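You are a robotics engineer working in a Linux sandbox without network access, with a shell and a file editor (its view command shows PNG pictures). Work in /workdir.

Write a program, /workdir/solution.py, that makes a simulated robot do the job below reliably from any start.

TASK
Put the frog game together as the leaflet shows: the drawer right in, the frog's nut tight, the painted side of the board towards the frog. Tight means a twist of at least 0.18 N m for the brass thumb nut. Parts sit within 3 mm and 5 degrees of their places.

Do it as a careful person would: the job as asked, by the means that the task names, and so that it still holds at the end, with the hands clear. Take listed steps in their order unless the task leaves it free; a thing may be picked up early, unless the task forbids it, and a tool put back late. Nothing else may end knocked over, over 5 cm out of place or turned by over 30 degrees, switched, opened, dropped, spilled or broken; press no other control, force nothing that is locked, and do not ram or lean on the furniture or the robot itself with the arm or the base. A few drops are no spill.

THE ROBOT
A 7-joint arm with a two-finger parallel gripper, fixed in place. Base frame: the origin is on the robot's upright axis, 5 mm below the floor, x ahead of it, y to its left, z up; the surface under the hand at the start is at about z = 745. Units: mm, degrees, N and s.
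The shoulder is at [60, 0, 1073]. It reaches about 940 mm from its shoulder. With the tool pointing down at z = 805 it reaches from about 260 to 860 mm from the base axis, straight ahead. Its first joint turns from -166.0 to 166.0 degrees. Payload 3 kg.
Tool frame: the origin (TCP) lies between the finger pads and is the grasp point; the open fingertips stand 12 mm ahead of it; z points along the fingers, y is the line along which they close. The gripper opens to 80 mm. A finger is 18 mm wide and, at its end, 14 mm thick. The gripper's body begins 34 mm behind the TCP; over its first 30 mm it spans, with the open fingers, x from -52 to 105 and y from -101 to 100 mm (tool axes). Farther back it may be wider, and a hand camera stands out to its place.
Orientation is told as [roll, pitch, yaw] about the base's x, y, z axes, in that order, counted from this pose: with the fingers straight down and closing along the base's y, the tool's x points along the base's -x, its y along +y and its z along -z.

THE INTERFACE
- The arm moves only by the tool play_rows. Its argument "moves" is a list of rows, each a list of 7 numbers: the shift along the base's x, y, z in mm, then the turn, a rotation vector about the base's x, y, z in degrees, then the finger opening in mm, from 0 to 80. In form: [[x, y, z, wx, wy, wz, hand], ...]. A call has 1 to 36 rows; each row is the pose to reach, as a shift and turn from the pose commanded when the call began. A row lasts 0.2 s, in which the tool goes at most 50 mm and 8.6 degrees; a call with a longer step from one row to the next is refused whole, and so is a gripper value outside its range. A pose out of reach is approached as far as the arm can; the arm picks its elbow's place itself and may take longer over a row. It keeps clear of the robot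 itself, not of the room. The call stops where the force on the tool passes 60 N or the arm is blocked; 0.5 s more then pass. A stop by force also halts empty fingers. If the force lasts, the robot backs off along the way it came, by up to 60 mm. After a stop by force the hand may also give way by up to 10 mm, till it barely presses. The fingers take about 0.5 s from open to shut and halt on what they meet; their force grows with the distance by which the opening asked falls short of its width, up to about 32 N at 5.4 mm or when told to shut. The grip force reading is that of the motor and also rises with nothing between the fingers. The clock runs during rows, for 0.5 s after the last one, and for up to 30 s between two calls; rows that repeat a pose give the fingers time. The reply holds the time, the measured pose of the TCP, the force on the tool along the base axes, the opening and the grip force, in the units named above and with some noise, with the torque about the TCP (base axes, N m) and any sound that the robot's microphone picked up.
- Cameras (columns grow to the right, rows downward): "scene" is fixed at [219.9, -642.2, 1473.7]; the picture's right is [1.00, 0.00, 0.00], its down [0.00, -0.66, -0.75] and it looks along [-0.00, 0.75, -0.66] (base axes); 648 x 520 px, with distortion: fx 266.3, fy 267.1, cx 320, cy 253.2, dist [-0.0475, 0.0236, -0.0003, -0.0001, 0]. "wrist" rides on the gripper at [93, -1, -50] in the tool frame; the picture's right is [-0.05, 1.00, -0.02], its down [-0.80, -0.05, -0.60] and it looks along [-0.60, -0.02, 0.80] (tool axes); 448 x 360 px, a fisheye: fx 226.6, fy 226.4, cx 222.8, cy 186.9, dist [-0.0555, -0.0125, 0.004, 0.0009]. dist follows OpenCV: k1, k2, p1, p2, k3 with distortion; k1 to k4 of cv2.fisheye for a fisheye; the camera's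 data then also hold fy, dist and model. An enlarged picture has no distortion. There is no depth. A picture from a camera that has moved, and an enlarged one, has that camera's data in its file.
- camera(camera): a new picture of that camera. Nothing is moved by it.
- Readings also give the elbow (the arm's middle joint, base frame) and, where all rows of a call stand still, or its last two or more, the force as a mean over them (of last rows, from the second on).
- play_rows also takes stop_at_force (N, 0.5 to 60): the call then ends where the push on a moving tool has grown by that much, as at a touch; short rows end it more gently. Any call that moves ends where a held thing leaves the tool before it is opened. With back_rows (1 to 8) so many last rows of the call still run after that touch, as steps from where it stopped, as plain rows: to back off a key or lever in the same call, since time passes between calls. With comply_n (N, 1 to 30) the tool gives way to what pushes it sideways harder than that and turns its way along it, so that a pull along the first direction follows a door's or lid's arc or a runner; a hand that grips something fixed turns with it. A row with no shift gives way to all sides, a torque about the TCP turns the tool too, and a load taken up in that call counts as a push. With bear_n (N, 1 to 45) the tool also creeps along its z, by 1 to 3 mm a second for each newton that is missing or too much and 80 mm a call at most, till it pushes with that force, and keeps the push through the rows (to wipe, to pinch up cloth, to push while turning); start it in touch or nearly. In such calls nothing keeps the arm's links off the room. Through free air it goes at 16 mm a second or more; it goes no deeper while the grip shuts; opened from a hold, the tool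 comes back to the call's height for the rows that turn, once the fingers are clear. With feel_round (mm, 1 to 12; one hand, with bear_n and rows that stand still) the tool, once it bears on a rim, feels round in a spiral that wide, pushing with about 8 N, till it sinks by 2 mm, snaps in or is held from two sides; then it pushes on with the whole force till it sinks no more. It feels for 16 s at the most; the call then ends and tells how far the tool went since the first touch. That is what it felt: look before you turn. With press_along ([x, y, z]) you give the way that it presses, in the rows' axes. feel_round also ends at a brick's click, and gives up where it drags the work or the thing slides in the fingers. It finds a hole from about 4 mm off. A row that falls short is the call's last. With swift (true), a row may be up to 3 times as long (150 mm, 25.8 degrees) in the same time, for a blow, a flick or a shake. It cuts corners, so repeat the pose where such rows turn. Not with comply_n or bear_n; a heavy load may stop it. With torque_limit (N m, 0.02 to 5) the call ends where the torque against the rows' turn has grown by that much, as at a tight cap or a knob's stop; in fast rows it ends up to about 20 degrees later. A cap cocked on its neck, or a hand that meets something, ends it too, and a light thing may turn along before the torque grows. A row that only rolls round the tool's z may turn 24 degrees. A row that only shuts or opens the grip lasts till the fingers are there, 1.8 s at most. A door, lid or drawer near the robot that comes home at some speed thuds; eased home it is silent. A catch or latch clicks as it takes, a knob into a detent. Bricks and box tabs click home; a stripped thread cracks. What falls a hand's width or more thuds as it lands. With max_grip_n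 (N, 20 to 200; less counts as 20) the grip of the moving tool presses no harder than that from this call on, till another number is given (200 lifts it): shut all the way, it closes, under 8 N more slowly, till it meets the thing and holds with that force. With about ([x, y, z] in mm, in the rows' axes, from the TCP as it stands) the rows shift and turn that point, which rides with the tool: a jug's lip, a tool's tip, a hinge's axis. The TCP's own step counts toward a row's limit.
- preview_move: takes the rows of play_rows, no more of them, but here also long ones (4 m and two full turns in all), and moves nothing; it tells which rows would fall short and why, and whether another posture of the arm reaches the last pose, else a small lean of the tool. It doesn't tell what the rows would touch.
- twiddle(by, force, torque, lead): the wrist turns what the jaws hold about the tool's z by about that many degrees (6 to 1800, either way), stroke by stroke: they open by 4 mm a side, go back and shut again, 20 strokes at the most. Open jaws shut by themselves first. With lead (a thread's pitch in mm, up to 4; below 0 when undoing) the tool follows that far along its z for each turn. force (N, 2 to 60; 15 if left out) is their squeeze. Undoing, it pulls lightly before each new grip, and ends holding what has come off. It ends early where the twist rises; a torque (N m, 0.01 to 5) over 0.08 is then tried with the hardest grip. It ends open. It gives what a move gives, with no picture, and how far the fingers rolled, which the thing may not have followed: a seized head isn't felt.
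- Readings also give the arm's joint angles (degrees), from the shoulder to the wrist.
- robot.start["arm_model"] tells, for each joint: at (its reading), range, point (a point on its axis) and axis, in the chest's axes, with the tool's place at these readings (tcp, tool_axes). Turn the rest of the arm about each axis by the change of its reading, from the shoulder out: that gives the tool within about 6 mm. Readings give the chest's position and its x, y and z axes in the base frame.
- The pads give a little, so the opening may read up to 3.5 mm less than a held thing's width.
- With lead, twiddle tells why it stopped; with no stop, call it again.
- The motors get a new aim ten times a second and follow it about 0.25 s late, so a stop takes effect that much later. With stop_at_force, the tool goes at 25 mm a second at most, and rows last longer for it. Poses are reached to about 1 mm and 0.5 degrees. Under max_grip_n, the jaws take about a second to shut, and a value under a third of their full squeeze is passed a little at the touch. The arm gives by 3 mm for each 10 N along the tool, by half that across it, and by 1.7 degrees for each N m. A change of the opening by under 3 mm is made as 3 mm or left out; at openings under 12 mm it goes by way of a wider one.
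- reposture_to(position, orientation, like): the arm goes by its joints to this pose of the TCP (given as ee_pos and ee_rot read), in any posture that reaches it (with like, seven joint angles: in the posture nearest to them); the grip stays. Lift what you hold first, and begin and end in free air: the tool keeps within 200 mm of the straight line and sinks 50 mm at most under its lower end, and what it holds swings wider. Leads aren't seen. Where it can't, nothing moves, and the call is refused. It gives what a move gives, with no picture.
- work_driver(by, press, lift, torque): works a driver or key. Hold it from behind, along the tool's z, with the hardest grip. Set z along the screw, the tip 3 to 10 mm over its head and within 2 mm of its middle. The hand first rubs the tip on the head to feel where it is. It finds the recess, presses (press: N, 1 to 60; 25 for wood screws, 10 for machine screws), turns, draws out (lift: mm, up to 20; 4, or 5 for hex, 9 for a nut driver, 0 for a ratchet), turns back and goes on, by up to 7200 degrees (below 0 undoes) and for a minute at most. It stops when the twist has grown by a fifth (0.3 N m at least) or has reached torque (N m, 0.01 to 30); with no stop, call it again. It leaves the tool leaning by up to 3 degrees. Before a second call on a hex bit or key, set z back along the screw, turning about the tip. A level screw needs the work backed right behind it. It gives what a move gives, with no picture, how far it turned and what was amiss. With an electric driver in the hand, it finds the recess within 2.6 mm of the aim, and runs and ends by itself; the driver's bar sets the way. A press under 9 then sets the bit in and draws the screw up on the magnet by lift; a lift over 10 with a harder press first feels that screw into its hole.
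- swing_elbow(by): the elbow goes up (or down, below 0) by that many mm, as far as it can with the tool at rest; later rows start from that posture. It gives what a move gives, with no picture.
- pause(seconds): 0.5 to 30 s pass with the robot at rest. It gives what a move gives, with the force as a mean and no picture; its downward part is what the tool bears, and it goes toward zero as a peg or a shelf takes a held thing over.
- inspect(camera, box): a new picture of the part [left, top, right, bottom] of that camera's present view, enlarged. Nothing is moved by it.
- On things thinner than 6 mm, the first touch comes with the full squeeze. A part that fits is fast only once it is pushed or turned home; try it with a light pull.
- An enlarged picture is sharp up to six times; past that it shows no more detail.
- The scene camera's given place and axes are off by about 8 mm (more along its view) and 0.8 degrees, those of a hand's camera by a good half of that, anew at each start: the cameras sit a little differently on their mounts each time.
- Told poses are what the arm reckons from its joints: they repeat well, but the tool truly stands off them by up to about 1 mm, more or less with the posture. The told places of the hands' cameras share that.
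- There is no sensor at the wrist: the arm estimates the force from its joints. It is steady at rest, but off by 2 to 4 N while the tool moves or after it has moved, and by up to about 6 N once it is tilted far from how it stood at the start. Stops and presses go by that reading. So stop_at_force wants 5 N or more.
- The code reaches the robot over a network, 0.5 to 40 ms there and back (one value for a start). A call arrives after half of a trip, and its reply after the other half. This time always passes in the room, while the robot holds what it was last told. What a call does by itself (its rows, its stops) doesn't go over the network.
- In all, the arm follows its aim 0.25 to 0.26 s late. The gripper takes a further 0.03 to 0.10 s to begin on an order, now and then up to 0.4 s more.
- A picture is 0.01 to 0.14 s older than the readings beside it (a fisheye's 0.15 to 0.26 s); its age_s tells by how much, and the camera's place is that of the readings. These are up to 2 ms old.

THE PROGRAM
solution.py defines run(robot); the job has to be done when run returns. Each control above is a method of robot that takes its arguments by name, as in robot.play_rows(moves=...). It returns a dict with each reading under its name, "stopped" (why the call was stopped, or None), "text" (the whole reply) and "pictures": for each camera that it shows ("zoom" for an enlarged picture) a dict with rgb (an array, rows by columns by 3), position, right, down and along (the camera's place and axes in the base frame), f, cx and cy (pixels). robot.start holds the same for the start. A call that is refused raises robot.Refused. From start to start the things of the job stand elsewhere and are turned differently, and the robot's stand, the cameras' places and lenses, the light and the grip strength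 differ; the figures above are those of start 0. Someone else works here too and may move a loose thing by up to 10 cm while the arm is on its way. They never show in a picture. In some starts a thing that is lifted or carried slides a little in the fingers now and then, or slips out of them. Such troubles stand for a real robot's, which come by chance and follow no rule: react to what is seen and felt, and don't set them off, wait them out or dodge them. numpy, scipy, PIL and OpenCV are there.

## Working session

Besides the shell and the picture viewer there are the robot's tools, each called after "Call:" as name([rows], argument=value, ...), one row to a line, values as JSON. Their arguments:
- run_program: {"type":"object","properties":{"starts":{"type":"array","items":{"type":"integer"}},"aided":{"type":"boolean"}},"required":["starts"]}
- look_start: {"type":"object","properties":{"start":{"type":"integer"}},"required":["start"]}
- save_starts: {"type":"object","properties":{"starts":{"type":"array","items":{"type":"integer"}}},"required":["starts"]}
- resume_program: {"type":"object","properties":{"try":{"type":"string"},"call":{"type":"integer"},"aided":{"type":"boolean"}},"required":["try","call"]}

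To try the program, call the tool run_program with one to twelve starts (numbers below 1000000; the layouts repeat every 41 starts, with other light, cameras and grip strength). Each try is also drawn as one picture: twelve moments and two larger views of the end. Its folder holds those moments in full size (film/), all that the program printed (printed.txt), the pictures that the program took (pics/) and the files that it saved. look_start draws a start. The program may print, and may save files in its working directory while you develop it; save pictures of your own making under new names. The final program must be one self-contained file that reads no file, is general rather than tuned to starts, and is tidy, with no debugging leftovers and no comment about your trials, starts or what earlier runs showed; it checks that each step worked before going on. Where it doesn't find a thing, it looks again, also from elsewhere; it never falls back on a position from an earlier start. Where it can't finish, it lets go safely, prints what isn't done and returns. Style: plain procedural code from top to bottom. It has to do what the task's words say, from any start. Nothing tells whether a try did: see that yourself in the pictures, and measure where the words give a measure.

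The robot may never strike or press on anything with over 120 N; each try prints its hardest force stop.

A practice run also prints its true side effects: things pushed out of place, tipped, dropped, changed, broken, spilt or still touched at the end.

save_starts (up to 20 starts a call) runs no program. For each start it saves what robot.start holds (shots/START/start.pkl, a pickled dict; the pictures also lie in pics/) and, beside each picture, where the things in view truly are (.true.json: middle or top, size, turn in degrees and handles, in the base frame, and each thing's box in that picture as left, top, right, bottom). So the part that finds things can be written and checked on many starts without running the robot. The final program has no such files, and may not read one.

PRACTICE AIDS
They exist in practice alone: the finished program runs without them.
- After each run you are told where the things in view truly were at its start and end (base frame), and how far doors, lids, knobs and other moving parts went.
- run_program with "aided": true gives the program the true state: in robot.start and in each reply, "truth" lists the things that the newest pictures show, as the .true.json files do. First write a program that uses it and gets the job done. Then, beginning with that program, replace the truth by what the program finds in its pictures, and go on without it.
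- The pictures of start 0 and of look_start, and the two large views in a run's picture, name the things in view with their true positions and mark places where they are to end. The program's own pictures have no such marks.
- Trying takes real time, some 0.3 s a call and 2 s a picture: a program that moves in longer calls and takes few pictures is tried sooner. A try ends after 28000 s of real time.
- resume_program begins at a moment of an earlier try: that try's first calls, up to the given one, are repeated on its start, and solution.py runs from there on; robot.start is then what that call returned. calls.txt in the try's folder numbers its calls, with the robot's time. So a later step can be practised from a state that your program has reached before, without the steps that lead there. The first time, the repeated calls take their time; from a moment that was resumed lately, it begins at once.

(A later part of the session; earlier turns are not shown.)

```bash
cd /workdir && cat src/40_survey.py src/50_handling.py
```

```text
# ---------------------------------------------------------------- finding the things

COLOURS = {"case": "deck", "board": "blue", "drawer": "wood", "frog": "green", "drilled": "wood",
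           "wheel": "red", "nut": "brass", "hoop": "brass"}
STANDS_AT = {"case": DECK, "board": 6, "wheel": 13}  # heights of the things' frames over the table
TUMBLED = {"frog": [(68, 0, 0), (-90, 0, 0), (-115, 32, 0), (100, 46, 0)], "nut": [(180, 0, 0), (90, 0, 0)],
           "hoop": [(90, 0, 0)]}  # the other ways in which they can come to lie
ON_TABLE = ["board", "drawer", "frog", "drilled", "wheel", "nut"]  # the big things are sought first
FLAT = (10, 10, 0.03, 0.02, 0.02, 10)  # the slack of a thing that stands on something


def rests_of(name):
    """A thing's ways to rest on the table, the usual one first, as poses at x = y = yaw = 0."""
    usual = [] if kind_of(name) == "hoop" else [shift(z=W["table"] + STANDS_AT.get(name, 0) * W["k"])]
    return usual + [shift(z=W["table"] - points_of(name, turn(*tumble))[:, 2].min()) @ turn(*tumble)
                    for tumble in TUMBLED.get(kind_of(name), [])]


def spot(pics, name, rests):
    """Seek a thing all over the table. Returns its pose, or None."""
    pics, cell = [without(pic, all_but(name)) for pic in pics], 4
    points = points_of(name, rests[0])
    grid = level_grid([*SHOULDER[:2], points[:, 2].mean()], 250, cell)
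    like, clear = np.moveaxis([seen_at(pic, COLOURS[kind_of(name)], grid) for pic in pics], 1, 0)
    votes = (like * clear).sum(0) / (clear.sum(0) + 1)
    blur = np.ptp(points[:, 0]) / 6 / cell
    votes = cv2.GaussianBlur(votes, (0, 0), blur) * (np.abs(np.linalg.norm(grid - grid[250, 250], axis=2) - 620) < 380)
    peaks = (votes == ndimage.maximum_filter(votes, int(5 * blur) + 3)) & (votes > 0.3 * votes.max())
    score, pose = {"case": -1, "board": -0.1, "drawer": 0.25}.get(name, 0.08), None
    for peak in grid[peaks][np.argsort(-votes[peaks])[:4]]:
        near = sorted(pics, key=lambda pic: np.linalg.norm(pic["eye"][:3, 3] - peak)
                      / (seen_at(pic, "any", level_grid(peak, 3, blur * cell))[1].mean() + 0.01))[:3]
        found = search(near, name, rests, peak, 15 + 2 * blur * cell)
        if found[0] > score:
            (score, pose), best = found, near
    W["score"] = score  # DEV
    return None if pose is None else fit(best, name, pose, FLAT, (8, 4, 2))[0]


def brighter(pics, light, dark, most):
    """How much brighter the first points look than the second."""
    total = 0
    for pic in pics:
        (a, clear_a), (b, clear_b) = seen_at(pic, "light", light), seen_at(pic, "light", dark)
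        total = total + np.clip(a - b, -most, most) * clear_a * clear_b
    return total


def find_leaflet(pics):
    """The middle of the leaflet's foot, from the edges of the bright sheet. The pose holds its size too."""
    pics = [without(dict(pic, eye=nudged(pic["told"], W["mount"])), all_but("leaflet")) for pic in pics]
    case = W["at"]["case"][:3, 3]
    frames = [upright(*case[:2], W["table"], bearing(case) - 90 + a) for a in np.arange(-45, 45.1, 1.5)]
    grid = corners(np.arange(-480, 481, 15), np.arange(40, 520, 4), [0]).reshape(65, -1, 3)
    scores = []
    for frame in frames:
        edge = brighter(pics, place(frame, grid + 5 * Y), place(frame, grid - 5 * Y), 0.25)
        printed = sum(np.prod(seen_at(pic, "gaudy", place(frame, grid + 70 * Y)), 0) for pic in pics)
        scores.append(cv2.blur(edge, (1, 27)) * ramp(cv2.blur(printed, (20, 27)), 0, 0.3))
    i, column, row = np.unravel_index(np.argmax(scores), np.shape(scores))
    frame, xs = frames[i] @ shift(*grid[column, row]), np.arange(130, 320, 2)
    sheet, sides = frame @ turn(x=55), corners(xs, np.arange(10, 240, 10), [0]).reshape(len(xs), -1, 3)
    left, right = (xs[np.argmax(ndimage.gaussian_filter1d(brighter(
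        pics, place(sheet, (sides - 6 * X) * [s, 1, 1]), place(sheet, (sides + 6 * X) * [s, 1, 1]), 0.25).sum(1), 2))]
        for s in SIDES)
    return frame @ shift((right - left) / 2) @ np.diag([(left + right) / 400 / W["k"]] * 3 + [1])


def find_table_top(pics):
    """A frame on the table's near edge, and in it the bounds of the part that surely is table."""
    pics, leaflet = [without(pic, W["at"]) for pic in pics], W["at"]["leaflet"]
    things = np.vstack([points_of(name, pose) for name, pose in all_but("leaflet").items()])
    frames = [upright(*W["at"]["case"][:2, 3], W["table"], yaw_of(leaflet) + a) for a in np.arange(-25, 25.1, 0.5)]
    frames = [frame @ shift(y=place(inverse(frame), things)[:, 1].min()) for frame in frames]
    grid = corners(np.arange(-450, 451, 10), np.arange(-200, 20, 2), [0]).reshape(91, -1, 3)
    scores = [sum(np.abs(cv2.blur(brighter([pic], place(frame, grid + 3 * Y), place(frame, grid - 3 * Y), 0.08), (1, 7)))
                  for pic in pics).sum(0) for frame in frames]
    i, row = np.unravel_index(np.argmax(scores), np.shape(scores))
    W["edge scores"] = np.array(scores)  # DEV
    frame = frames[i] @ shift(y=grid[0, row, 1])
    things = place(inverse(frame), [*things, leaflet[:3, 3]])[:, :2]
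    return frame, np.array([things[:, 0].min() - 10, 0]), things.max(0) + 10


def find_seam(pic, side):
    """The edges where a finger's white meets its black pad, in the hand's frame."""
    points = np.vstack([corners([-9.2], [49.2 * side], np.linspace(-7, 5, 12)),
                        corners(np.linspace(-7.7, 7.7, 12), [49.2 * side], [5.9])])
    shifts = corners([0], np.arange(-14, 14, 0.4), np.arange(-14, 14, 0.4))
    light, dark = (place(pic["hand"], points + shifts[:, None] + y * side * Y) for y in (0.8, -0.8))
    best = shifts[np.argmax(brighter([pic], light, dark, 1).sum(1))]
    outline = points, np.tile(-side * Y, (24, 1)), np.full(24, "light", object), np.full(24, "any", object)
    return find_edges(pic, outline, pic["hand"] @ shift(*best), 1)


def calibrate(seams, pics, reaches):
    """Fit the camera's mount, the case's pose and the game's size to the fingers' seams and views of the case."""
    def eye(values, i):
        return nudged(pics[i]["told"], values[:6] + values[11 + 6 * i:17 + 6 * i])

    def misses(values):
        pose, scale = start @ upright(*values[6:10]), (1 + values[10] / 250) / W["k"]
        return np.concatenate([edge_misses(p, e, p["hand"], nudged(p["told"], values[:6])) / 3 for p, e in seams]
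                              + [edge_misses(pics[i], e, pose, eye(values, i), scale) for i, e in enumerate(edges)])

    start = upright(*W["at"]["case"][:3, 3], yaw_of(W["at"]["case"]))
    values = np.r_[W["mount"], np.zeros(4), 250 * (W["k"] - 1), np.zeros(6 * len(pics))]
    slack = [4] * 3 + [0.4] * 3 + [20] * 5 + ([0.3] * 3 + [0.04] * 3) * len(pics)
    for reach in reaches:
        views, case = [dict(pic, eye=eye(values, i)) for i, pic in enumerate(pics)], W["at"]["case"]
        edges = [find_edges(pic, outline_of(pic, "case", case), case, reach) for pic in views]
        values = solve(misses, values, slack, max(0.5, reach / 3))
        W["mount"], W["at"]["case"], W["k"] = values[:6], start @ upright(*values[6:10]), 1 + values[10] / 250
    W["table"] = W["at"]["case"][2, 3] - DECK * W["k"]
    return np.sum(np.abs(misses(values)) < 1.2) / (sum(e[3] for e in edges) + 48)


def paint_in_front(pics, board):
    """Above zero if the pictures show that the board's front (-y) is the painted side, below if it isn't."""
    vote = 0
    for pic, side in product(pics, SIDES):
        face = place(board, corners(np.linspace(-45, 45, 15), [4 * side], np.linspace(60, 105, 10)) * W["k"])
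        facing = side * unit(pic["eye"][:3, 3] - face.mean(0)) @ board[:3, 1]
        blue, clear = seen_at(pic, "blue", face)
        vote += side * max(0, facing - 0.15) * np.mean((blue - 0.7) * clear)
    return vote


def find_parts(pics, names):
    """Find things that stand on the table in their usual way."""
    at, k = W["at"], W["k"]
    for name in names:
        pose = spot(pics, name, rests_of(name)[:1])
        if pose is None:
            continue
        at[name] = pose
        W.setdefault("scores", {})[name] = round(W["score"], 2)  # DEV
        if name == "board":
            W["scores"]["paint"] = round(paint_in_front(pics, pose), 2)  # DEV
            at["board"] = pose @ turn(z=0 if paint_in_front(pics, pose) > 0 else 180)
            at["groove"] = fit(pics, "groove", pose @ shift(z=-6 * k), (8, 8, 0.1, 0.05, 0.05, 0.5), (12, 6, 3))[0]
        if name == "drilled":
            if abs(wrap(yaw_of(pose) - W.setdefault("rack yaw", yaw_of(pose)))) > 90:
                at["drilled"] = pose @ turn(z=180)
            for hoop, side in W["racked"].items():
                at[hoop] = fit(pics, "hoop", at["drilled"] @ shift(45 * k * side, 0, 6 * k), FLAT, (3, 2))[0]


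def look_from(target, distance, yaws, slant):
    """Take the camera to the handiest of these views of a target, or as near to it as there is room."""
    poses = [shift(*(-back * turn(z=bearing(target))[:3, 0])) @ aloft(viewpoint(target, distance, yaw, slant))
             for back in range(0, 200, 30) for yaw in yaws]
    return travel(min(poses, key=lambda pose: max(3, trouble(pose, 80, W["at"]))))


def overview():
    """Enlarged pictures of the whole table, from its near and from its far side, each time from other places."""
    pics, W["opening"] = [], 0 if W["held"] else 80
    aside, askew, distance = [(0, 0, 630), (9, 25, 660), (-9, -25, 600)][W["overviews"] % 3]
    W["overviews"] += 1
    for twist, side in ((0, -1), (0, 0), (0, 1), (180, 1), (180, 0), (180, -1)):
        away = W["middle"] + 32 * side + aside
        look_from(polar(away, distance, W["table"]), 500, [away + twist + askew, away + twist], 14)
        pics.append(without_load(enlarged(place(W["hand"] @ eye_in_hand(), ring(100 * Z, 68)))))
        dump(pics[-1], "ov")  # DEV
    return pics


def find_case(seams):
    """Look round for the case. Returns wide pictures of it and its neighbours, or None."""
    first = bearing(W["hand"][:3, 3])
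    for away in first + np.array([0, 40, -40, 80, -80]):
        look_from(polar(np.clip(away, -130, 130), 620, W["table"]), 500, [away], 14)
        case = spot([wide()], "case", rests_of("case"))
        if case is None:
            continue
        pics, table, W["at"]["case"] = [], W["table"], case
        for away in bearing(case[:3, 3]) + np.array([-24, 0, 24]):
            look_from(polar(away, 640, table), 500, [away], 14)
            pics.append(wide())
            dump(pics[-1], "sv")  # DEV
        W["at"]["case"] = search(pics, "case", rests_of("case"), case[:3, 3], 50)[1]
        if calibrate(seams, pics, (16, 12, 8, 4, 2)) > 0.6:
            return pics
        W.update(at={}, k=1.0, table=table)
    return None


def survey():
    """Calibrate the hand's camera on the case, and find the leaflet and the parts."""
    move(shift(z=max(0, 1130 - W["hand"][2, 3])) @ W["hand"])
    wide()
    enlarged(place(W["hand"] @ eye_in_hand(), ring(100 * Z, 68)))  # mostly grey, which gives the colour cast
    seams = []
    for side in SIDES:
        pic = enlarged(place(W["hand"], corners([-9], (28 * side, 70 * side), (-14, 22))))
        pic["clear"][:] = 1
        seams.append((pic, find_seam(pic, side)))
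        dump(pic, "seam")  # DEV
    pics = find_case(seams)
    if pics is None:
        return False
    case, close = W["at"]["case"], []
    W["middle"] = bearing(case[:3, 3])
    W["at"]["leaflet"] = find_leaflet(pics)
    for twist, slant, distance in ((0, 15, 340), (85, 35, 250), (0, 45, 230), (-75, 35, 250)):
        look_from(case[:3, 3], distance, [W["middle"] + twist], slant)
        close.append(enlarged(place(case, corners((-130, 130), (-85, 85), [0]) * W["k"])))
        dump(close[-1], "cal")  # DEV
    if calibrate(seams, close, (8, 4, 2, 1.2, 1)) < 0.55:
        return False
    views = overview()
    W["at"]["leaflet"] = find_leaflet(pics + views)
    find_parts(views, ON_TABLE)
    W["top"] = find_table_top(views)
    return True


def overhang(points):
    """How far points lie outside the known part of the table."""
    frame, low, high = W["top"]
    points = place(inverse(frame), points)[..., :2]
    return np.maximum(low - points, points - high).max(-1)


def around(name, pose, margin):
    return (points_of(name, pose)[:, None] + margin * corners(SIDES, SIDES, (-0.5, 0.5))).reshape(-1, 3)


def note(name, pose):
    """Keep a thing's new pose. What is in the case goes with it."""
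    if name == "case":
        for part in W["seated"]:
            W["at"][part] = pose @ inverse(W["at"]["case"]) @ W["at"][part]
    W["at"][name] = pose


def look(name):
    """Measure a thing anew from where the hand is. False if it isn't where it was."""
    pic = without_load(enlarged(around(name, W["at"][name], 15)))
    slack = np.add(FLAT, [0, 0, 0.3 * (name == "case"), 0, 0, 0])
    pose, quality = max((fit([pic], name, W["at"][name], slack, reaches)
                         for reaches in ((3, 1.5, 1), (14, 8, 4, 2, 1.2, 1))), key=lambda found: found[1])
    dump(pic, "look_" + name, (name, pose), old=W["at"][name], quality=quality)  # DEV
    if quality > 0.4:
        note(name, pose)
    return quality > 0.4


def see_how_it_lies(name):
    """Look closely, from three sides, at a part that may have tumbled."""
    pose, pics = W["at"][name], []
    middle = points_of(name, pose).mean(0)
    for twist in (-70, 30, 130):
        look_from(middle, 230, bearing(middle) + twist + np.array([0, 30, -30]), 25)
        pics.append(without(enlarged(around(name, pose, 25)), all_but(name)))
    fits = [fit(pics, name, search(pics, name, [rest], middle, 30)[1], np.add(FLAT, [0, 0, 0.3, 1, 1, 0]),
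                (8, 4, 2, 2, 1.2)) for rest in rests_of(name)]
    W["at"][name] = max(fits, key=lambda found: found[1])[0]
    for i, pic in enumerate(pics): dump(pic, f"lies{i}_{name}", (name, W["at"][name]))  # DEV
    log("lies", name, np.array([q for _, q in fits]), six(W["at"][name]), tilt_of(W["at"][name]))  # DEV


def find_again():
    """Look over the table for whatever isn't seated or held, since something has been moved or has fallen."""
    pics = overview()
    case = search(pics, "case", rests_of("case"), W["at"]["case"][:3, 3], 130)[1]
    case, quality = fit(pics, "case", case, FLAT, (8, 4, 2))
    log("again", six(inverse(W["at"]["case"]) @ case), quality)  # DEV
    if quality > 0.4:
        note("case", case)
    sought = [name for name in ON_TABLE if name not in (*W["seated"], *W["held"], *W["fallen"])]
    before, W["at"] = W["at"], all_but(*sought, *W["racked"], *["groove"] * ("board" in sought))
    find_parts(pics, sought)
    W["at"] = {**before, **W["at"]}
    for name in W["fallen"]:
        pose = spot(pics, name, rests_of(name))
        log("fallen", name, W["score"])  # DEV
        if pose is not None:
            W["at"][name] = pose
            see_how_it_lies(name)


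# ---------------------------------------------------------------- picking up and putting down

# In the case's frame: where each part belongs, and how far it may be turned there.
SEATS = {"drawer": (0, -13.5, -60, [0]), "frog": (0, 20, 0, [0]), "nut": (62, 20, 4, [0, 180]),
         "wheel": (0, -45, 28, [0, 180]), "first hoop": (-80, -45, -11, [0, 180]),
         "second hoop": (80, -45, -11, [0, 180]), "board": (0, 67.5, 0, [0])}
STROKE = 60  # the hand can turn this far on the nut without meeting the frog


def seats_of(name):
    *point, yaws = SEATS[name]
    spins = range(-48, 49, 12) if name == "wheel" else [0]
    return [upright(*np.array(point) * W["k"], yaw) @ turn(x=spin) for yaw in yaws for spin in spins]


def drawer_in_by(depth):
    """The held drawer's pose in the case's frame, with its back that deep in the opening."""
    return shift(0, depth - 161.5 * W["k"], -57.5 * W["k"])


def grips_of(name):
    """The ways to hold a part. Each has the hand's pose in the part's frame as it takes hold and once the
    pads have squared the part, the width gripped and a price."""
    def family(point, yaws, most_lean, width, price=0.0, roll=0.0, back=0.0):
        return [{"take": upright(*point, yaw) @ turn(x=roll) @ turn(y=lean) @ shift(z=back),
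                 "hold": upright(*point, STROKE / 2 if name == "nut" else yaw) @ turn(y=lean) @ shift(z=back),
                 "width": width * k, "price": price + (lean / 12) ** 2 + abs(roll)}
                for yaw in yaws for lean in range(-most_lean, most_lean + 1, 12)]

    k = W["k"]
    if name == "drawer":
        return [g for s in SIDES for g in family((37.5 * k * s, -15, 41 * k - 14), (-90, 90), 24, 6)]
    if name == "frog":
        return [g for up in (3, 6) for g in family((0, -13 * k, 38 * k + up), (-90, 90), 72, 39, up - 3)]
    if name == "nut":
        return family((0, 0, 14 * k + 4), range(0, 360, 15), 0, 24)
    if name == "wheel":  # by the axle's ends, or by two paddles
        return family((0, 0, 0), (-90, 90), 48, 62, back=6) + family((0, 0, 11 * k), (0, 180), 36, 26, 60, back=5)
    if name == "board":
        return [g for x, roll, yaw in product((-75, -60, -45, 45, 60, 75), (-10, -5, 0, 5, 10), (0, 180))
                for g in family((x * k, 0, 120 * k - 12), [yaw], 36, 8,
                                (x / 45) ** 2 + 8 * ((x > 0) == (yaw == 0)), roll)]
    # A hoop is held across its legs or by its crown; one that lies flat, with the fingertips' corners.
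    flat = [upright(0, 0, 30 * k, yaw) @ shift(-12.8) @ turn(y=-42) for yaw in (-90, 90)]
    return (family((0, 0, 64.8 * k - 28), (-90, 90), 36, 54) + family((0, 0, 61 * k), (0, 180), 24, 6, 15, back=3)
            + [{"take": pose, "hold": pose, "width": 54 * k, "price": 40} for pose in flat])


def grips_with_seats(name):
    """The part's grips, each with its best seat and the trouble of bringing the part there added to its price."""
    known, grips, things = {}, [], all_but(name)
    seats = [drawer_in_by(55)] if name == "drawer" else seats_of(name)
    also = {"drawer": [shift(y=-65)], "nut": [turn(z=-STROKE)]}.get(name, [])
    for grip in grips_of(name):
        options = []
        for seat in seats:
            poses = [W["at"]["case"] @ seat @ change @ grip["hold"] for change in (np.eye(4), *also)]
            key = tuple(poses[0].round(2).flat)
            if key not in known:
                known[key] = sum(trouble(pose, grip["width"] + 9, things) for pose in poses)
            options.append(dict(grip, seat=seat, price=grip["price"] + known[key] + (tilt_of(poses[0]) / 24) ** 2))
        grips.append(min(options, key=lambda option: option["price"]))
    return grips


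def easiest(grips, name, things):
    """The least troublesome grip on a part among the things, and its cost."""
    least, best = np.inf, None
    for grip in sorted(grips, key=lambda grip: grip["price"]):
        if grip["price"] < least:
            total = grip["price"] + trouble(things[name] @ grip["take"], min(80, grip["width"] + 16), things)
            if total < least:
                least, best = total, grip
    return best, least


def holding(grip):
    return abs(W["gap"] - grip["width"]) < 3.5


def pick_up(name, grip):
    """Take a part, looking at it on the way down, and lift it. False if it has moved or isn't in the fingers."""
    def over(height):
        return shift(z=height) @ W["at"][name] @ grip["take"]

    W["opening"], planned = 80, W["at"][name]
    if travel(aloft(over(55))) or not look(name):
        return False
    if off_by(planned, W["at"][name])[0] > 3 and easiest([grip], name, W["at"])[0] is None:
        return False
    if off_by(W["hand"], over(55))[0] > 15 and (feel(over(55)) or not look(name)):
        return False
    W["opening"] = grip["width"] + 16
    move(over(55), over(55))
    if feel(over(0)) and off_by(W["hand"], over(0))[0] > 2.5:
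        return False
    settle(over(0))
    fingers(0)
    miss = inverse(W["hand"]) @ over(0)
    log("grip", name, W["gap"], grip["width"], six(miss), "" if holding(grip) else "BAD")  # DEV
    if holding(grip):
        W["taken from"] = W["at"].pop(name)
        W["held"][name] = shift(miss[0, 3], 0, miss[2, 3]) @ turn(y=rotvec(miss)[1]) @ inverse(grip["hold"])
        move(shift(z=30) @ W["hand"], step=5)
    return holding(grip)


def let_go():
    """Open the fingers a little and draw them up out of the way."""
    fingers(W["gap"] + 9)
    for name in list(W["held"]):
        W["at"][name] = W["hand"] @ W["held"].pop(name)
    move(shift(z=25) @ W["hand"], step=8)
    travel(aloft(W["hand"]))


def measure_load(name, grip):
    """See how the part sits in the fingers by now. False if it has gone or can't be made out."""
    if not holding(grip):
        return False
    hand, held, big = W["hand"], W["held"][name], name in ("drawer", "board")
    slack = np.array([0.3, 0.05, 0.1, 0.03, 1.5, 0.03] if big else [0.5, 0.3, 0.1, 0.15, 0.4, 2])
    pic = enlarged(around(name, hand @ held, 10))
    pic["like"]["blue"] = pic["like"]["pale blue"]  # the board is seen at a grazing angle
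    pose, quality = fit([pic], name, hand @ held, slack, (3, 1.5, 1), hand)
    starts = [shift(z=-down) @ hand @ turn(y=tipped) @ held for down, tipped in product((0, 10, 20), (0, -12, 12))]
    slid = max((fit([pic], name, start, slack + [4, 0, 4, 0, 5, 0], (12, 8, 4, 2, 1.2, 1), hand) for start in starts),
               key=lambda found: found[1])
    if slid[1] > quality + (0.08 if name == "board" else 0.2):
        log("SLID", quality, slid[1])  # DEV
        pose, quality = slid
    dump(pic, "held_" + name, (name, pose), old=hand @ held, quality=quality, pivot=hand)  # DEV
    distance, angle = off_by(pose @ inverse(held), hand)
    if quality > 0.25 and (name != "drawer" or distance > 3 or angle > 2):  # the drawer is seen too close for less
        W["held"][name] = inverse(hand) @ pose
    return quality > 0.25


def put_down(name, pose):
    """Set the held part down at a pose and let go. False if it slipped out on the way."""
    hand = pose @ inverse(W["held"][name])
    if not travel(aloft(hand)) and not feel(shift(z=22) @ hand):
        feel(shift(z=-1.5) @ hand, force=7, step=2)
    if W["gap"] > 2:
        let_go()
    return name not in W["held"]


def plan_aside(name, keep_out=(), limit=np.inf):
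    """A grip and a free place on the table for a part, from where it can be fitted at a cost under the limit."""
    things, later, options = all_but(name), grips_with_seats(name), []
    grips = [dict(grip, take=grip["hold"], price=easiest([grip], name, W["at"])[1], first=grip)
             for grip in grips_of(name)]
    frame, low, high = W["top"]
    spots = place(frame, corners(np.arange(low[0], high[0], 30), np.arange(low[1], high[1], 30), [0]))
    taken = KDTree(np.vstack([*(place(pose, body(other)[1][::3] * W["k"]) for other, pose in things.items()),
                              *keep_out])[:, :2])
    size = np.linalg.norm(points_of(name, np.eye(4))[:, :2], axis=1).max()
    room = np.minimum(taken.query(spots[:, :2])[0], np.minimum(30 - overhang(spots), size + 70))
    order = np.argsort(np.linalg.norm(spots - W["at"][name][:3, 3], axis=1) - 8 * room)
    for spot_at, yaw, rest in product(spots[order[:120]], range(0, 360, 30), rests_of(name)[:1]):
        pose = upright(*spot_at[:2], 0, yaw) @ rest
        skin = place(pose, body(name)[1][::7] * W["k"])
        if overhang(skin).max() < -15 and taken.query(skin[:, :2])[0].min() > 12 < gaps_round(name, pose, things).min():
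            grip, there = easiest(grips, name, {**things, name: pose})
            onward = easiest(later, name, {**things, name: pose})[1] if grip else np.inf
            if onward < limit:
                options.append((there + onward + len(options) / 5, grip["first"], pose))
        if len(options) > 15:
            break
    log("aside", name, len(options), *[(round(o[0]), six(o[2])) for o in sorted(options, key=lambda o: o[0])[:1]])  # DEV
    return min(options, key=lambda option: option[0], default=[0])[1:]


def set_aside(name, grip, pose):
    return pick_up(name, grip) and measure_load(name, grip) and put_down(name, pose)
```

```bash
cd /workdir && cat src/60_room.py src/70_job.py dev/sim.py dev/dbg.py dev/lg.py dev/build.sh dev/ed.py dev/why.py dev/off.py
```

```text
# ---------------------------------------------------------------- making room for the drawer

def zones():
    """Rectangles in the case's frame that have to be free of things higher than a height: the case itself,
    the drawer's way in, the hand that brings it, and the hand over the seats."""
    k = W["k"]
    return [(125 * k, -80 * k, 80 * k, -9), (113 * k + 6, -243 * k - 22, 0, -9),
            (37.5 * k + 101, -161.5 * k - 150, -80 * k, 60), (80 * k + 104, -110, 20 * k + 105, 115 * k)]


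def plan_room():
    """The cheapest way to slide the case to where the work can be done: its poses along the way (just the
    present one if it may stay) and the small parts that have to be moved first."""
    def gaps(names, zone):
        half, front, back, height = zone
        points = np.vstack([place(at[name], body(name)[1] * k) for name in names] + [[[9e3, 0, 9e3]]])
        points = points[points[:, 2] > W["table"] + height]
        points = points[np.unique((points[:, :2] / 8).round(), axis=0, return_index=True)[1]]
        result = []
        for frame in frames:
            (px, py, _), (sx, sy, _) = (np.float32(np.moveaxis(v @ frame[:3, :3], -1, 0)) for v in (points, spots))
            result.append(np.maximum(np.abs(px - sx[..., None]) - np.float32(half),
                                     np.abs(py - sy[..., None] - np.float32(front + back) / 2)
                                     - np.float32(back - front) / 2).min(-1))
        return np.array(result)

    def everywhere(point):
        return np.array([spots + place(frame, point) for frame in frames])

    def pinch(gap, wanted, price):
        return price * ramp(gap, wanted, 0) ** 2 + 40 * np.maximum(0, -gap)

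    at, k, case = W["at"], W["k"], W["at"]["case"]
    frames = [turn(z=yaw_of(case) + a) for a in range(-200, 201, 5)]
    spots, here = level_grid(case[:3, 3], 18, 10), (40, 18, 18)
    small = [name for name in ("wheel", "frog", "nut") if name in at]
    fixed = [name for name in at if name not in (*small, "case", "drawer")]
    outline, way_in, *hand_zones = zones()

    passing = gaps([*fixed, "drawer"], outline)
    inland = -np.max([overhang(everywhere(corner)) for corner in corners((-125, 125), (-80, 80), [0]) * k], 0)
    toll = pinch(passing, 22, 8) + pinch(inland, 15, 3)
    stay = pinch(passing, 60, 12) + pinch(inland - 5, 20, 15) + pinch(gaps(fixed, way_in), 20, 20)
    stay += sum(pinch(gaps(fixed, zone), 20, 12) for zone in hand_zones)
    swept, barring = ({name: gaps([name], zone) for name in small} for zone in (outline, way_in))
    for name in small:
        toll += 3 * (swept[name] < 14)
        stay += 22 * ramp(np.minimum(barring[name], swept[name] - 10), 15, 3) + 8 * ramp(swept[name], 60, 10)
    way_out, board = (everywhere(point)[..., :2] - SHOULDER[:2] for point in ((0, -210 * k, 0), (0, 67.5 * k, 0)))
    stay += pinch(235 - np.abs(np.linalg.norm(way_out, axis=-1) - 545), 50, 15)
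    stay += pinch(790 - np.linalg.norm(board, axis=-1), 50, 15)
    twist = np.reshape([yaw_of(frame) for frame in frames], (-1, 1, 1)) - heading(np.moveaxis(board, -1, 0))
    if "board" in at:  # it can't be put down for a new grip, so one grip has to do at both ends
        grips = grips_of("board")
        starts = [min(300, easiest([g for g in grips if side * g["hold"][1, 1] > 0], "board", all_but("case"))[1])
                  for side in (1, -1)]
        stay += np.min([start - min(starts) + pinch(150 - np.abs(wrap(twist + yaw - 45)), 20, 15)
                        for start, yaw in zip(starts, (0, 180))], 0)

    steps = corners(*[(-1, 0, 1)] * 3).astype(int)
    lengths = np.linalg.norm(steps, axis=1)
    cost = np.full(toll.shape, 1e6)
    cost[here] = 0
    for _ in range(70):
        cost = np.minimum(cost, ndimage.grey_erosion(cost, structure=-lengths.reshape(3, 3, 3)) + toll)
    total = 0.5 * cost + stay + 25 * (cost > 0)
    nodes = [np.unravel_index(np.argmin(total), total.shape)]
    log("room", total.min(), stay[nodes[0]], stay[here])  # DEV
    while nodes[0] != here:
        before = np.clip(nodes[0] + steps, 0, np.array(cost.shape) - 1)
        nodes.insert(0, tuple(before[np.argmin(cost[tuple(before.T)] + lengths + 1e6 * (lengths == 0))]))
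    path = [shift(*spots[row, column]) @ frames[i] for i, row, column in nodes]
    hemmed_in = [name for name in small if easiest(grips_of(name), name, {**all_but("drawer"), "case": path[-1]})[1]
                 > easiest(grips_of(name), name, at)[1] + 50]
    return path, [name for name in small if name in hemmed_in or barring[name][nodes[-1]] < 3
                  or any(swept[name][node] < 14 for node in nodes[1:])]


def slide_case(path):
    """Slide the case along the path, as far as one grip goes, with the fingers in two holes of its deck."""
    def reach(grip):
        troubles = [trouble(pose @ grip, 65 * k, all_but("case")) for pose in path] + [np.inf]
        return np.argmax(np.isinf(troubles))

    k, case, W["opening"] = W["k"], W["at"]["case"], 80
    grip = max((shift(-80 * k, -12.5 * k, 1) @ turn(y=13) @ turn(z=yaw) for yaw in (0, 180)), key=reach)
    path = path[:reach(grip)]
    log("slide", len(path), yaw_of(grip))  # DEV
    if len(path) < 2 or travel(aloft(case @ grip)) or not look("case") or off_by(case, W["at"]["case"])[0] > 6:
        return False
    fingers(65 * k - 14.5)
    if feel(shift(z=25) @ W["at"]["case"] @ grip, W["at"]["case"] @ grip):
        return False
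    fingers(0)
    log("in holes", W["gap"] / k)  # DEV
    if abs(W["gap"] - 39 * k) > 6:
        return False
    raised = [shift(z=5) @ pose @ grip for pose in path]  # flat on its feet, the case would dig in
    stopped = feel(*raised, path[-1] @ grip, force=35)
    log("slid", stopped, W["gap"] / k, W["force"], W["torque"])  # DEV
    note("case", upright(*(W["hand"] @ inverse(grip))[:2, 3], case[2, 3], yaw_of(W["hand"] @ inverse(grip))))
    let_go()
    fingers(80)
    return look("case") and not stopped


def make_room():
    """Clear the drawer's way into the case."""
    for _ in range(8):
        path, in_the_way = plan_room()
        if in_the_way:
            outline, way_in = (corners(np.linspace(-half, half, 15), np.linspace(front, back, 15), [0])
                               for half, front, back, _ in zones()[:2])
            plan = plan_aside(in_the_way[0], [place(path[-1], way_in), *(place(pose, outline) for pose in path)])
            done = plan and set_aside(in_the_way[0], *plan)
        elif len(path) > 1:
            done = slide_case(path)
        else:
            return True
        if not done:
            break
    return False


# ---------------------------------------------------------------- the steps of the leaflet

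# How high over its seat a part first meets the case, and how low it comes once it has found its way in.
ENTRIES = {"frog": (16, 3.5), "nut": (12, 8.5), "wheel": (18, 3.5), "hoop": (11, 3), "board": (50, 6)}
PROBES = [(0, 0), (0, 0), (1.2, 0), (-1.2, 0), (0, 1), (0, -1), (2.5, 0), (-2.5, 0)]  # offsets tried in turn


def hand_for(name, pose_in_case):
    return W["at"]["case"] @ pose_in_case @ inverse(W["held"][name])


def bring_over(name, grip, pose_in_case):
    """Carry the held part to high over a pose in the case, and measure both."""
    for _ in range(3):
        if travel(aloft(hand_for(name, pose_in_case))) or not measure_load(name, grip):
            return False
        if look("case"):
            return (trouble(hand_for(name, shift(z=1) @ grip["seat"]), grip["width"], W["at"]) < np.inf
                    and not travel(aloft(hand_for(name, pose_in_case))))
        find_again()
    return False


def lower_in(name, grip):
    """Lower the held part into its seat. True if it is felt to stop down there."""
    mouth, low = np.array(ENTRIES[kind_of(name)]) * W["k"]
    above = shift(z=mouth + 5) @ grip["seat"]
    if not bring_over(name, grip, above):
        return False
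    for probe in PROBES:
        if W["hand"][2, 3] < hand_for(name, above)[2, 3]:
            move(shift(z=hand_for(name, above)[2, 3] + 3 - W["hand"][2, 3]) @ W["hand"], step=5)
        elif feel(shift(z=3) @ hand_for(name, above)):
            move(shift(z=12) @ W["hand"], step=5)
        if not measure_load(name, grip):
            return False
        if not look("case"):
            if not bring_over(name, grip, above):
                return False
            continue
        offset = shift(*place(turn(z=yaw_of(W["hand"])), [*probe, 0]))
        settle(offset @ hand_for(name, above))
        touched = feel(shift(z=-8) @ offset @ hand_for(name, grip["seat"]), force=8, step=2.5)
        height = (W["hand"] - hand_for(name, grip["seat"]))[2, 3]
        log("lowered", name, probe, six(inverse(W["at"]["case"] @ grip["seat"]) @ W["hand"] @ W["held"][name]))  # DEV
        if touched and holding(grip) and height < low:
            return True
    return False


def screw_down():
    """Turn the nut down its stud, stroke by stroke, till it twice stands a twist well over 0.18 N m."""
    grip, W["opening"] = grips_of("nut")[0], 24 * W["k"] + 12
    seated = W["at"]["nut"] @ grip["hold"]
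    if off_by(W["hand"], seated)[0] > 12 and (travel(aloft(seated)) or not look("case")
                                              or feel(shift(z=2) @ W["at"]["nut"] @ grip["hold"])):
        return False
    start, stops = upright(*W["hand"][:3, 3], yaw_of(seated)), 0
    for turns in np.arange(0, 9, STROKE / 360):
        if turns:
            start[2, 3] = max(start[2, 3] - STROKE / 360, seated[2, 3])
            move(start, step_turn=8)
        torque = 0.28 if turns < 7.5 else 0.21  # smooth pads slip before the higher one
        reply = call("twiddle", by=STROKE, force=20, torque=torque, lead=1.0)
        stops = stops + 1 if "torque" in (reply["stopped"] or "") else 0
        if stops or not turns: log("twiddled", turns, six(inverse(seated) @ W["hand"]), reply["text"][:150].replace("\n", "|"))  # DEV
        if stops == 2:
            break
    let_go()
    return stops == 2


def start_drawer(grip):
    """Put the held drawer's back into the opening. True if it went in."""
    def held_squarely():
        return (measure_load("drawer", grip)
                and np.less(off_by(inverse(W["held"]["drawer"]), grip["hold"]), (6, 3.5)).all())

    before = drawer_in_by(-8)
    if travel(aloft(hand_for("drawer", before))) or not held_squarely() or feel(hand_for("drawer", before)):
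        return False
    for side, up in ((0, 0), (0, -1.8), (1.2, 0), (-1.2, 0), (0, 1.8)):
        if not held_squarely():
            return False
        offset = shift(side, 0, up)
        settle(hand_for("drawer", offset @ before))
        if not feel(hand_for("drawer", offset @ drawer_in_by(15)), force=6, step=1.5):
            feel(hand_for("drawer", offset @ grip["seat"]), force=7, step=4)
        log("drawer", side, up, six(inverse(W["at"]["case"] @ grip["seat"]) @ W["hand"] @ W["held"]["drawer"]))  # DEV
        if off_by(W["hand"], hand_for("drawer", grip["seat"]))[0] < 20:
            return True
        move(hand_for("drawer", before), step=8)
    return False


def push_drawer():
    """Push the drawer home by its knob, with the fingers shut, till the case itself begins to slide."""
    def pusher(y, stance):
        return W["at"]["case"] @ shift(0, y, 2 - 38 * k) @ stance

    def awkward(stance):
        return max(4, trouble(pusher(out, stance), 0, W["at"]) + strain(pusher(home, stance))
                   + 12 / max(0.01, gap_between(0, pusher(home, stance), "case", W["at"]["case"])))

    k, W["opening"] = W["k"], 0
    out, home = place(inverse(W["at"]["case"]), W["at"]["drawer"][:3, 3])[1] - 81.5 * k - 24, -95 * k - 10
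    stance = min((turn(x=lean) @ turn(z=yaw) for lean in (20, 14, 26) for yaw in (90, -90)), key=awkward)
    if travel(aloft(pusher(out, stance))) or not look("case") or feel(pusher(out, stance)):
        return False
    feel(pusher(home + 4, stance), force=25, step=4)
    short = home - place(inverse(W["at"]["case"]), W["hand"][:3, 3])[1]
    log("pushed", short, W["force"])  # DEV
    W["at"]["drawer"] = W["at"]["case"] @ shift(y=-max(0, short)) @ seats_of("drawer")[0]
    move(shift(*(-20 * W["at"]["case"][:3, 1])) @ W["hand"], step=8)
    return short < 1


def bring_in(name):
    """Take a part from where it is to its seat, and keep hold of it. False if something went amiss."""
    if name not in W["at"] or (name == "drawer" and not make_room()):
        return False
    grip, cost = easiest(grips_with_seats(name), name, W["at"])
    plan = cost > 60 and name not in ("board", *W["racked"]) and plan_aside(name, limit=cost - 30)
    if plan:
        if not set_aside(name, *plan):
            return False
        grip, cost = easiest(grips_with_seats(name), name, W["at"])
    log("plan", name, cost, grip and (six(grip["take"]), yaw_of(grip["seat"])))  # DEV
    if grip is None:
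        return False
    if name != "drawer":
        if not pick_up(name, grip) or not lower_in(name, grip):
            return False
        if name != "nut":
            let_go()
        W["held"].clear()
        W["at"][name] = W["at"]["case"] @ grip["seat"]
        return True
    # The held drawer hides the case from the camera, so the case is measured before and after.
    if travel(aloft(W["at"]["case"] @ grip["seat"] @ grip["hold"])) or not look("case"):
        return False
    if not pick_up(name, grip) or not start_drawer(grip):
        return False
    let_go()
    return look("case") and off_by(W["at"]["drawer"], W["at"]["case"] @ grip["seat"])[0] < 30


def sits_right(name):
    """Look whether a part is in its seat, from up to three sides."""
    at, W["opening"] = W["at"], 80
    shown = {"drawer": "knob", "nut": "bore"}.get(name, name)
    slant, distance = {"drawer": (8, 230), "board": (40, 330)}.get(name, (25, 230))
    for yaw in (90, 45, 135):
        look_from(points_of(shown, at[name]).mean(0), distance,
                  yaw_of(at["case"]) + yaw + np.array([0, -30, 30, -60, 60]), slant)
        if not look("case"):
            find_again()
            continue
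        pic = enlarged(around(shown, at[name], 15))
        starts = [at[name] @ turn(x=spin) for spin in (range(0, 180, 15) if name == "wheel" else [0])]
        pose, quality = max((fit([pic], shown, start, (3, 3, 0.03, 0.02, 0.02, 0.5), (3, 1.5, 1)) for start in starts),
                            key=lambda found: found[1])
        off = np.linalg.norm(points_of(shown, pose).mean(0) - points_of(shown, at[name]).mean(0))
        dump(pic, "sits_" + name, (shown, pose))  # DEV
        log("sits", name, quality, off, wrap(yaw_of(pose) - yaw_of(at[name])), name == "board" and paint_in_front([pic], pose))  # DEV
        if quality > 0.3 and off < 3 and abs(wrap(yaw_of(pose) - yaw_of(at[name]))) < 5:
            if name != "board" or paint_in_front([pic], pose) > 0:
                return True
    W["seated"].remove(name)
    return False


def put_in(name):
    """One go at fitting a part, from where the last one left it."""
    if name not in W["seated"]:
        if not bring_in(name):
            return False
        W["seated"].append(name)
        W["racked"].pop(name, None)
        W["fallen"].discard(name)
    if (name == "drawer" and not push_drawer()) or (name == "nut" and not screw_down()):
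        return False
    return sits_right(name)


def clear_hand():
    """Put back what the hand still holds, or note that it has fallen, and raise the hand."""
    for name in list(W["held"]):
        if W["gap"] < 2 or not put_down(name, W["taken from"]):
            del W["held"][name]
            W["racked"].pop(name, None)
            W["fallen"] |= {name} if kind_of(name) in TUMBLED else set()
    let_go()


def work():
    for name in SEATS:
        for _ in range(8 * (name not in W["done"])):
            dump(W["wide"], "step_" + name)  # DEV
            if put_in(name):
                W["done"].append(name)
                break
            log("AMISS", name)  # DEV
            clear_hand()
            find_again()
        if name not in W["done"]:
            print("Not done:", *(part + "," for part in SEATS if part not in W["done"]))
            return


def run(robot):
    W.update(robot=robot, opening=80, k=1.0, table=745.0, mount=np.zeros(6), overviews=0, at={}, held={},
             racked={"first hoop": -1, "second hoop": 1}, fallen=set(), seated=[], done=[])
    call("pause", seconds=0.5)
    if not survey():
        print("Nothing is done: the case wasn't found.")
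        return
    log(W["mount"], W["k"], W["table"], *W["scores"].values())  # DEV
    work()
# sim.py pkls... : dry run of the plan with perfect sensing; reports strain/collisions along all moves
exec(open('/workdir/dev/why.py').read())
OUT=[]; IMS=[]
def log(*a):
    if a[0]=='plan': OUT.append(f"{a[1].split()[0]}:{a[2]:.0f}")
    elif a[0]=='aside': OUT.append(f"aside-{a[1]}({a[2]})")
    elif a[0]=='slide': OUT.append(f"slide{a[1]}")
    elif a[0]=='AMISS': OUT.append('AMISS'); raise StopIteration
def check(h,tag):
    s=wrist_for(h)
    if s[0]>722 or abs(s[1]-45)>163 or s[0]<215: WARN.add(f"!{tag}:reach{s[0]//10*10:.0f}/{s[1]//10*10:.0f}")
    for what,held in [(round(min(80,W['gap'])),np.eye(4)),*W['held'].items()]:
        for n,at in W['at'].items():
            if tag=='slide_case' and n in('case',*W['seated']): continue
            if isinstance(what,str) and (n=='case' and tag in('lower_in','start_drawer') or (kind_of(what),n) in(('nut','frog'),('hoop','drilled'),('board','groove'),('hoop','drawer'))): continue
            if gap_between(what,h@held,n,at)<(-3 if not isinstance(what,str) and n==CUR[0] else 0): WARN.add(f"!{tag}:{what}-{n}")
WARN=set(); CUR=[0]
def play(rows,**o):
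    import inspect
    tag=next(f.function for f in inspect.stack(0)[1:] if f.function not in('move','feel','settle','travel','fingers'))
    st=W['hand']
    if W['opening']>0: W['gap']=min(80,W['opening'])
    elif tag=='pick_up': W['gap']=CUR[1]['width']
    elif tag=='slide_case': W['gap']=40*W['k']
    elif tag=='push_drawer': W['gap']=0
    for i,r in enumerate(rows):
        W['hand']=shift(*(st[:3,3]+r[:3]))@turn(*r[3:6])@shift(*-st[:3,3])@st
        if tag=='lower_in' and W['hand'][2,3]<hand_for(CUR[0],CUR[1]['seat'])[2,3]: W['hand']=hand_for(CUR[0],CUR[1]['seat']); return 'touch'
        if (i%3==0 or 'stop_at_force' not in o) and not(tag=='push_drawer' and o.get('stop_at_force')==25): check(W['hand'],tag)
    W['joints']=[0]*6+[-wrist_for(W['hand'])[1]]
_pick=pick_up
def pick_up(n,g): CUR[:]=n,g; return _pick(n,g)
def look(n): return True
def measure_load(n,g): return True
def call(c,**a): return {'stopped':'torque','text':''}
def sits_right(name):
    at=W['at']; W['opening']=80; slant,distance={"drawer": (8, 230), "board": (40, 330)}.get(name, (25, 230))
    look_from(points_of({"drawer":"knob"}.get(name,name),at[name]).mean(0),distance,yaw_of(at["case"])+90+np.array([0,-30,30,-60,60]),slant); return True
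def dry(label):
    OUT.clear(); WARN.clear(); t=time.time()
    im,px=canvas(W['middle'],.27); paint(im,px,W['at'])
    try: work()
    except StopIteration: pass
    im2,px=canvas(W['middle'],.27); paint(im2,px,W['at']); fr,lo,hi=W['top']
    cv2.polylines(im,[px(place(fr,[[lo[0],lo[1],0],[hi[0],lo[1],0],[hi[0],hi[1],0],[lo[0],hi[1],0]])).astype(np.int32)],True,(255,0,255)); cv2.putText(im,label,(4,14),0,.45,(0,255,255))
    IMS.extend([im,im2]); print(label,f'{time.time()-t:.0f}s',*OUT,*sorted(WARN),flush=True)
def first(s): 
    reset(); load(sorted(glob.glob(sorted(d for d in glob.glob('/workdir/runs/0[2-9]*') if int(d.split('start')[-1])%41==s and glob.glob(d+'/0*step_drawer.pkl'))[-1]+'/*step_drawer.pkl'))[0])
if __name__=='__main__':
    for s in sys.argv[1:]: first(int(s)); dry(s)
    cam.W('/tmp/a.png',cam.tile(IMS,4))
import pickle
np.set_printoptions(precision=2,suppress=True,linewidth=200)
def six(p): return np.r_[p[:3,3],rotvec(p)]
def log(*a):
    t=' '.join(f'{x:.2f}' if isinstance(x,(float,np.floating)) else str(x) for x in a)
    if 'robot' in W: open('log.txt','a').write(f"[{W.get('n',0)}] {t}\n")
    else: print(t)
def scene(P,rad,name):
    if 'sc' not in W: W['sc']=W['robot'].start['pictures'].get('scene') or call('camera',camera='scene')['pictures']['scene']
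    pic=W['sc']; d=np.asarray(P,float)-pic['position']; x,y,z=d@pic['right'],d@pic['down'],d@pic['along']
    u,v=x/z,y/z; k=pic['dist']; r2=u*u+v*v; g=1+k[0]*r2+k[1]*r2**2; u,v=pic['cx']+pic['f']*u*g,pic['cy']+pic['f']*v*g; h=pic['f']*rad/z
    try: cv2.imwrite(name+'.png',call('inspect',camera='scene',box=[float(x) for x in (u-h*1.25,v-h,u+h*1.25,v+h)])['pictures']['zoom']['rgb'][:,:,::-1])
    except W['robot'].Refused as e: print(e)
def state(): 
    import copy
    d={k:copy.deepcopy(v) for k,v in W.items() if k not in ('robot','wide','sc')}
    if 'wide' in W: d['wide']={k:v for k,v in W['wide'].items() if k not in('like','image','clear')}; d['wide']['rgb']=np.zeros((360,448,0))
    return d
def dump(pic,name,*things,old=None,quality=None,pivot=None):
    if 'robot' not in W: return
    name=f"{W['n']:03d}_{name}".replace(' ','_')
    if old is not None:
        f=old if pivot is None else pivot; log(name,six(inverse(f)@things[0][1]@inverse(old)@f),quality)
    d={k:v for k,v in pic.items() if k not in('like','image','clear')}; d['gap']=W['gap']; d['things']=things; d['old']=old; d['W']=state()
    pickle.dump(d,open(name+'.pkl','wb'))
_call=call
def call(control,**a):
    r=_call(control,**a); W['n']=W.get('n',0)+1
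    if r.get('truth'): W['truth']=r['truth']
    extra=[l for l in r['text'].split('\n') if l.startswith(('sound','heard','note'))]
    if r['stopped'] or extra: log(control,str(r['stopped'])[:110],extra,W['hand'][:3,3],W['force'],'gap',W['gap'],'j',W['joints'][2],W['joints'][6])
    return r
#!/usr/bin/env python3
# lg.py [-a] run... : the unusual lines of the logs
import sys,re,glob,numpy as np
al='-a' in sys.argv
for r in [d for a in sys.argv[1:] if a[0]!='-' for d in sorted(glob.glob('/workdir/runs/'+a))]:
    print('==',r.split('/')[-1]); sits=[]
    for l in open(r+'/log.txt'):
        l=l.rstrip().replace('stopped in row','row').replace('np.float64','').replace('array','')
        l=re.sub(r'the force on the tool changed by as much as was asked.*?\[\] ','TOUCH ',l); l=re.sub(' +',' ',l).replace('[ ','[').replace(' ]',']').replace(' ,',',')
        l=re.sub(r'(\d\.\d)\d+(?=[ \],].*\])',r'\1',l)
        if not al:
            m=re.match(r'\[\d+\] \d+_(look|held)_(\S+) \[(.*)\] (\S+)',l)
            if m:
                v=np.abs(np.array(m[3].split(),float))
                if v[:3].max()<2 and v[3:5].max()<2 and (v[5]<1.5 or m[2]=='nut') and float(m[4])>0.5: continue
            if re.match(r'\[\d+\] (grip|in holes|slid None|twiddle the twist|tight)',l) and 'BAD' not in l: continue
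            if 'TOUCH' in l: last=l; pend=True; sits.append(l); continue
            m=re.match(r'\[\d+\] plan (\D+) (\S+) ',l)
            if m and float(m[2])<25: continue
            m=re.match(r'\[\d+\] (lowered|drawer) (.*?)\(?0,? 0\)? \[(.*)\]',l)
            if l.split()[1] in('lowered','drawer') and sits: sits.pop()
            if m:
                v=np.abs(np.array(m[3].split(),float))
                if v[:2].max()<1.3 and v[2]<(7.5 if 'nut' in l else 2.2): continue
            m=re.match(r'\[\d+\] sits (.*) True (\S+) (\S+)',l)
            if m and float(m[2])<2 and (float(m[3])<2 or m[1]=='nut'): continue
        for s in sits: print(s[:150])
        sits=[]; print(l[:170])
#!/bin/bash
# build.sh [final | resume RUN/NNN_step.pkl]
cd /workdir
if [ "$1" = final ]; then cat src/*.py | grep -v '# DEV$' > solution.py
else cat src/*.py dev/dbg.py > solution.py
 if [ "$1" = resume ]; then python3 - "$2" >> solution.py <<'P'
import pickle,sys,base64,zlib
d=pickle.load(open(sys.argv[1],'rb'))['W']; d.pop('edge scores',0); d.pop('truth',0)
print(f"""
def run(robot):
    import base64,zlib
    W.update(pickle.loads(zlib.decompress(base64.b64decode({base64.b64encode(zlib.compress(pickle.dumps(d)))!r})))); W['robot']=robot; call('pause',seconds=.5); work()
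""")
P
 fi
fi
def sub(f,a,b):
    import glob
    f=glob.glob('/workdir/src/%s*'%f)[0] if '/' not in f else f
    s=open(f).read(); assert s.count(a)==1,(f,a,s.count(a)); open(f,'w').write(s.replace(a,b))
def func(f,name,new):
    import glob,re
    f=glob.glob('/workdir/src/%s*'%f)[0]
    s=open(f).read(); m=re.search(r'^def %s\(.*?(?=\n\n\n|\Z)'%name,s,re.S|re.M); assert m,name
    open(f,'w').write(s[:m.start()]+new.strip('\n')+(s[m.end():] or '\n') if new else s[:m.start()]+s[m.end()+3:])
exec(open('/workdir/dev/maps.py').read().split("if __name__")[0])
def why(h,gap):
    g=gaps_round(round(min(80,gap)),h,W['at']); i=np.argmin(g); s=wrist_for(h)
    return f"str{s[0]:.0f} tw{s[1]:.0f} e{strain(h):.1f} {(['-']+list(W['at']))[i]} {g[i]:.1f} low{place(h,body(round(min(80,gap)))[1])[:,2].min()-W['table']:.0f}"
import sys,glob,pickle,time; sys.path.insert(0,'/workdir/dev')
import cam
for f in sorted(glob.glob('/workdir/src/*.py')): exec(compile(open(f).read(),f,'exec'))
exec(open('/workdir/dev/dbg.py').read())
np.set_printoptions(precision=2,suppress=True,linewidth=170)
def load(f):
    p=cam.L(f)
    if 'tcp' in p: h=np.eye(4); h[:3,:3]=p['R']@np.diag([-1,1,-1]); h[:3,3]=p['tcp']; p['hand']=h
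    W['hand']=p['hand']; W['gap']=p['gap']
    if 'W' in p: W.update(p['W']); W['hand']=p['hand']
    return developed(p)
def reset(): W.clear(); W.update(mount=np.zeros(6),k=1.,at={},held={},seated=[],done=[],fallen=set(),racked={'first hoop':-1,'second hoop':1},overviews=0)
NM={'frog game case':('case',(0,0,9.5)),'scoring drawer':('drawer',(0,0,-22.25)),'green frog':('frog',(-17,5.6,-29.3)),'paddle wheel':('wheel',(0,0,0)),'painted back board':('board',(0,0,-60)),'brass thumb nut':('nut',(0,0,-7)),'brass hoop':('hoop',(0,0,-32.4))}
def truth(s):
    T=cam.truth(s%41); k=T[0]['size'][0]/250; o={}; hs=[]
    for t in T:
        if t['name'] in NM:
            n,d=NM[t['name']]; o[n]=upright(*t['centre'],t['yaw'])@shift(*np.array(d)*k)
            if n=='hoop': hs.append(o[n])
    if len(hs)==2: o['rack']=upright(*(hs[0][:2,3]+hs[1][:2,3])/2,T[0]['foot_top_z'][0],yaw_of(hs[0]))
    return o,k,T[0]['foot_top_z'][0]
def draw(pic,name,pose,im=None,reach=1):
    im=pic['rgb'].copy() if im is None else im
    o=outline_of(pic,name,pose); e=find_edges(pic,o,pose,reach)
    for pts,c in ((project(pic,place(pose,o[0])),(255,0,0)),(project(pic,place(pose,e[0])),(0,255,255))):
        for q in pts:
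            if np.abs(q).max()<5000: cv2.circle(im,tuple((q*8).round().astype(int).tolist()),7,c,-1,cv2.LINE_AA,3)
    return im
```

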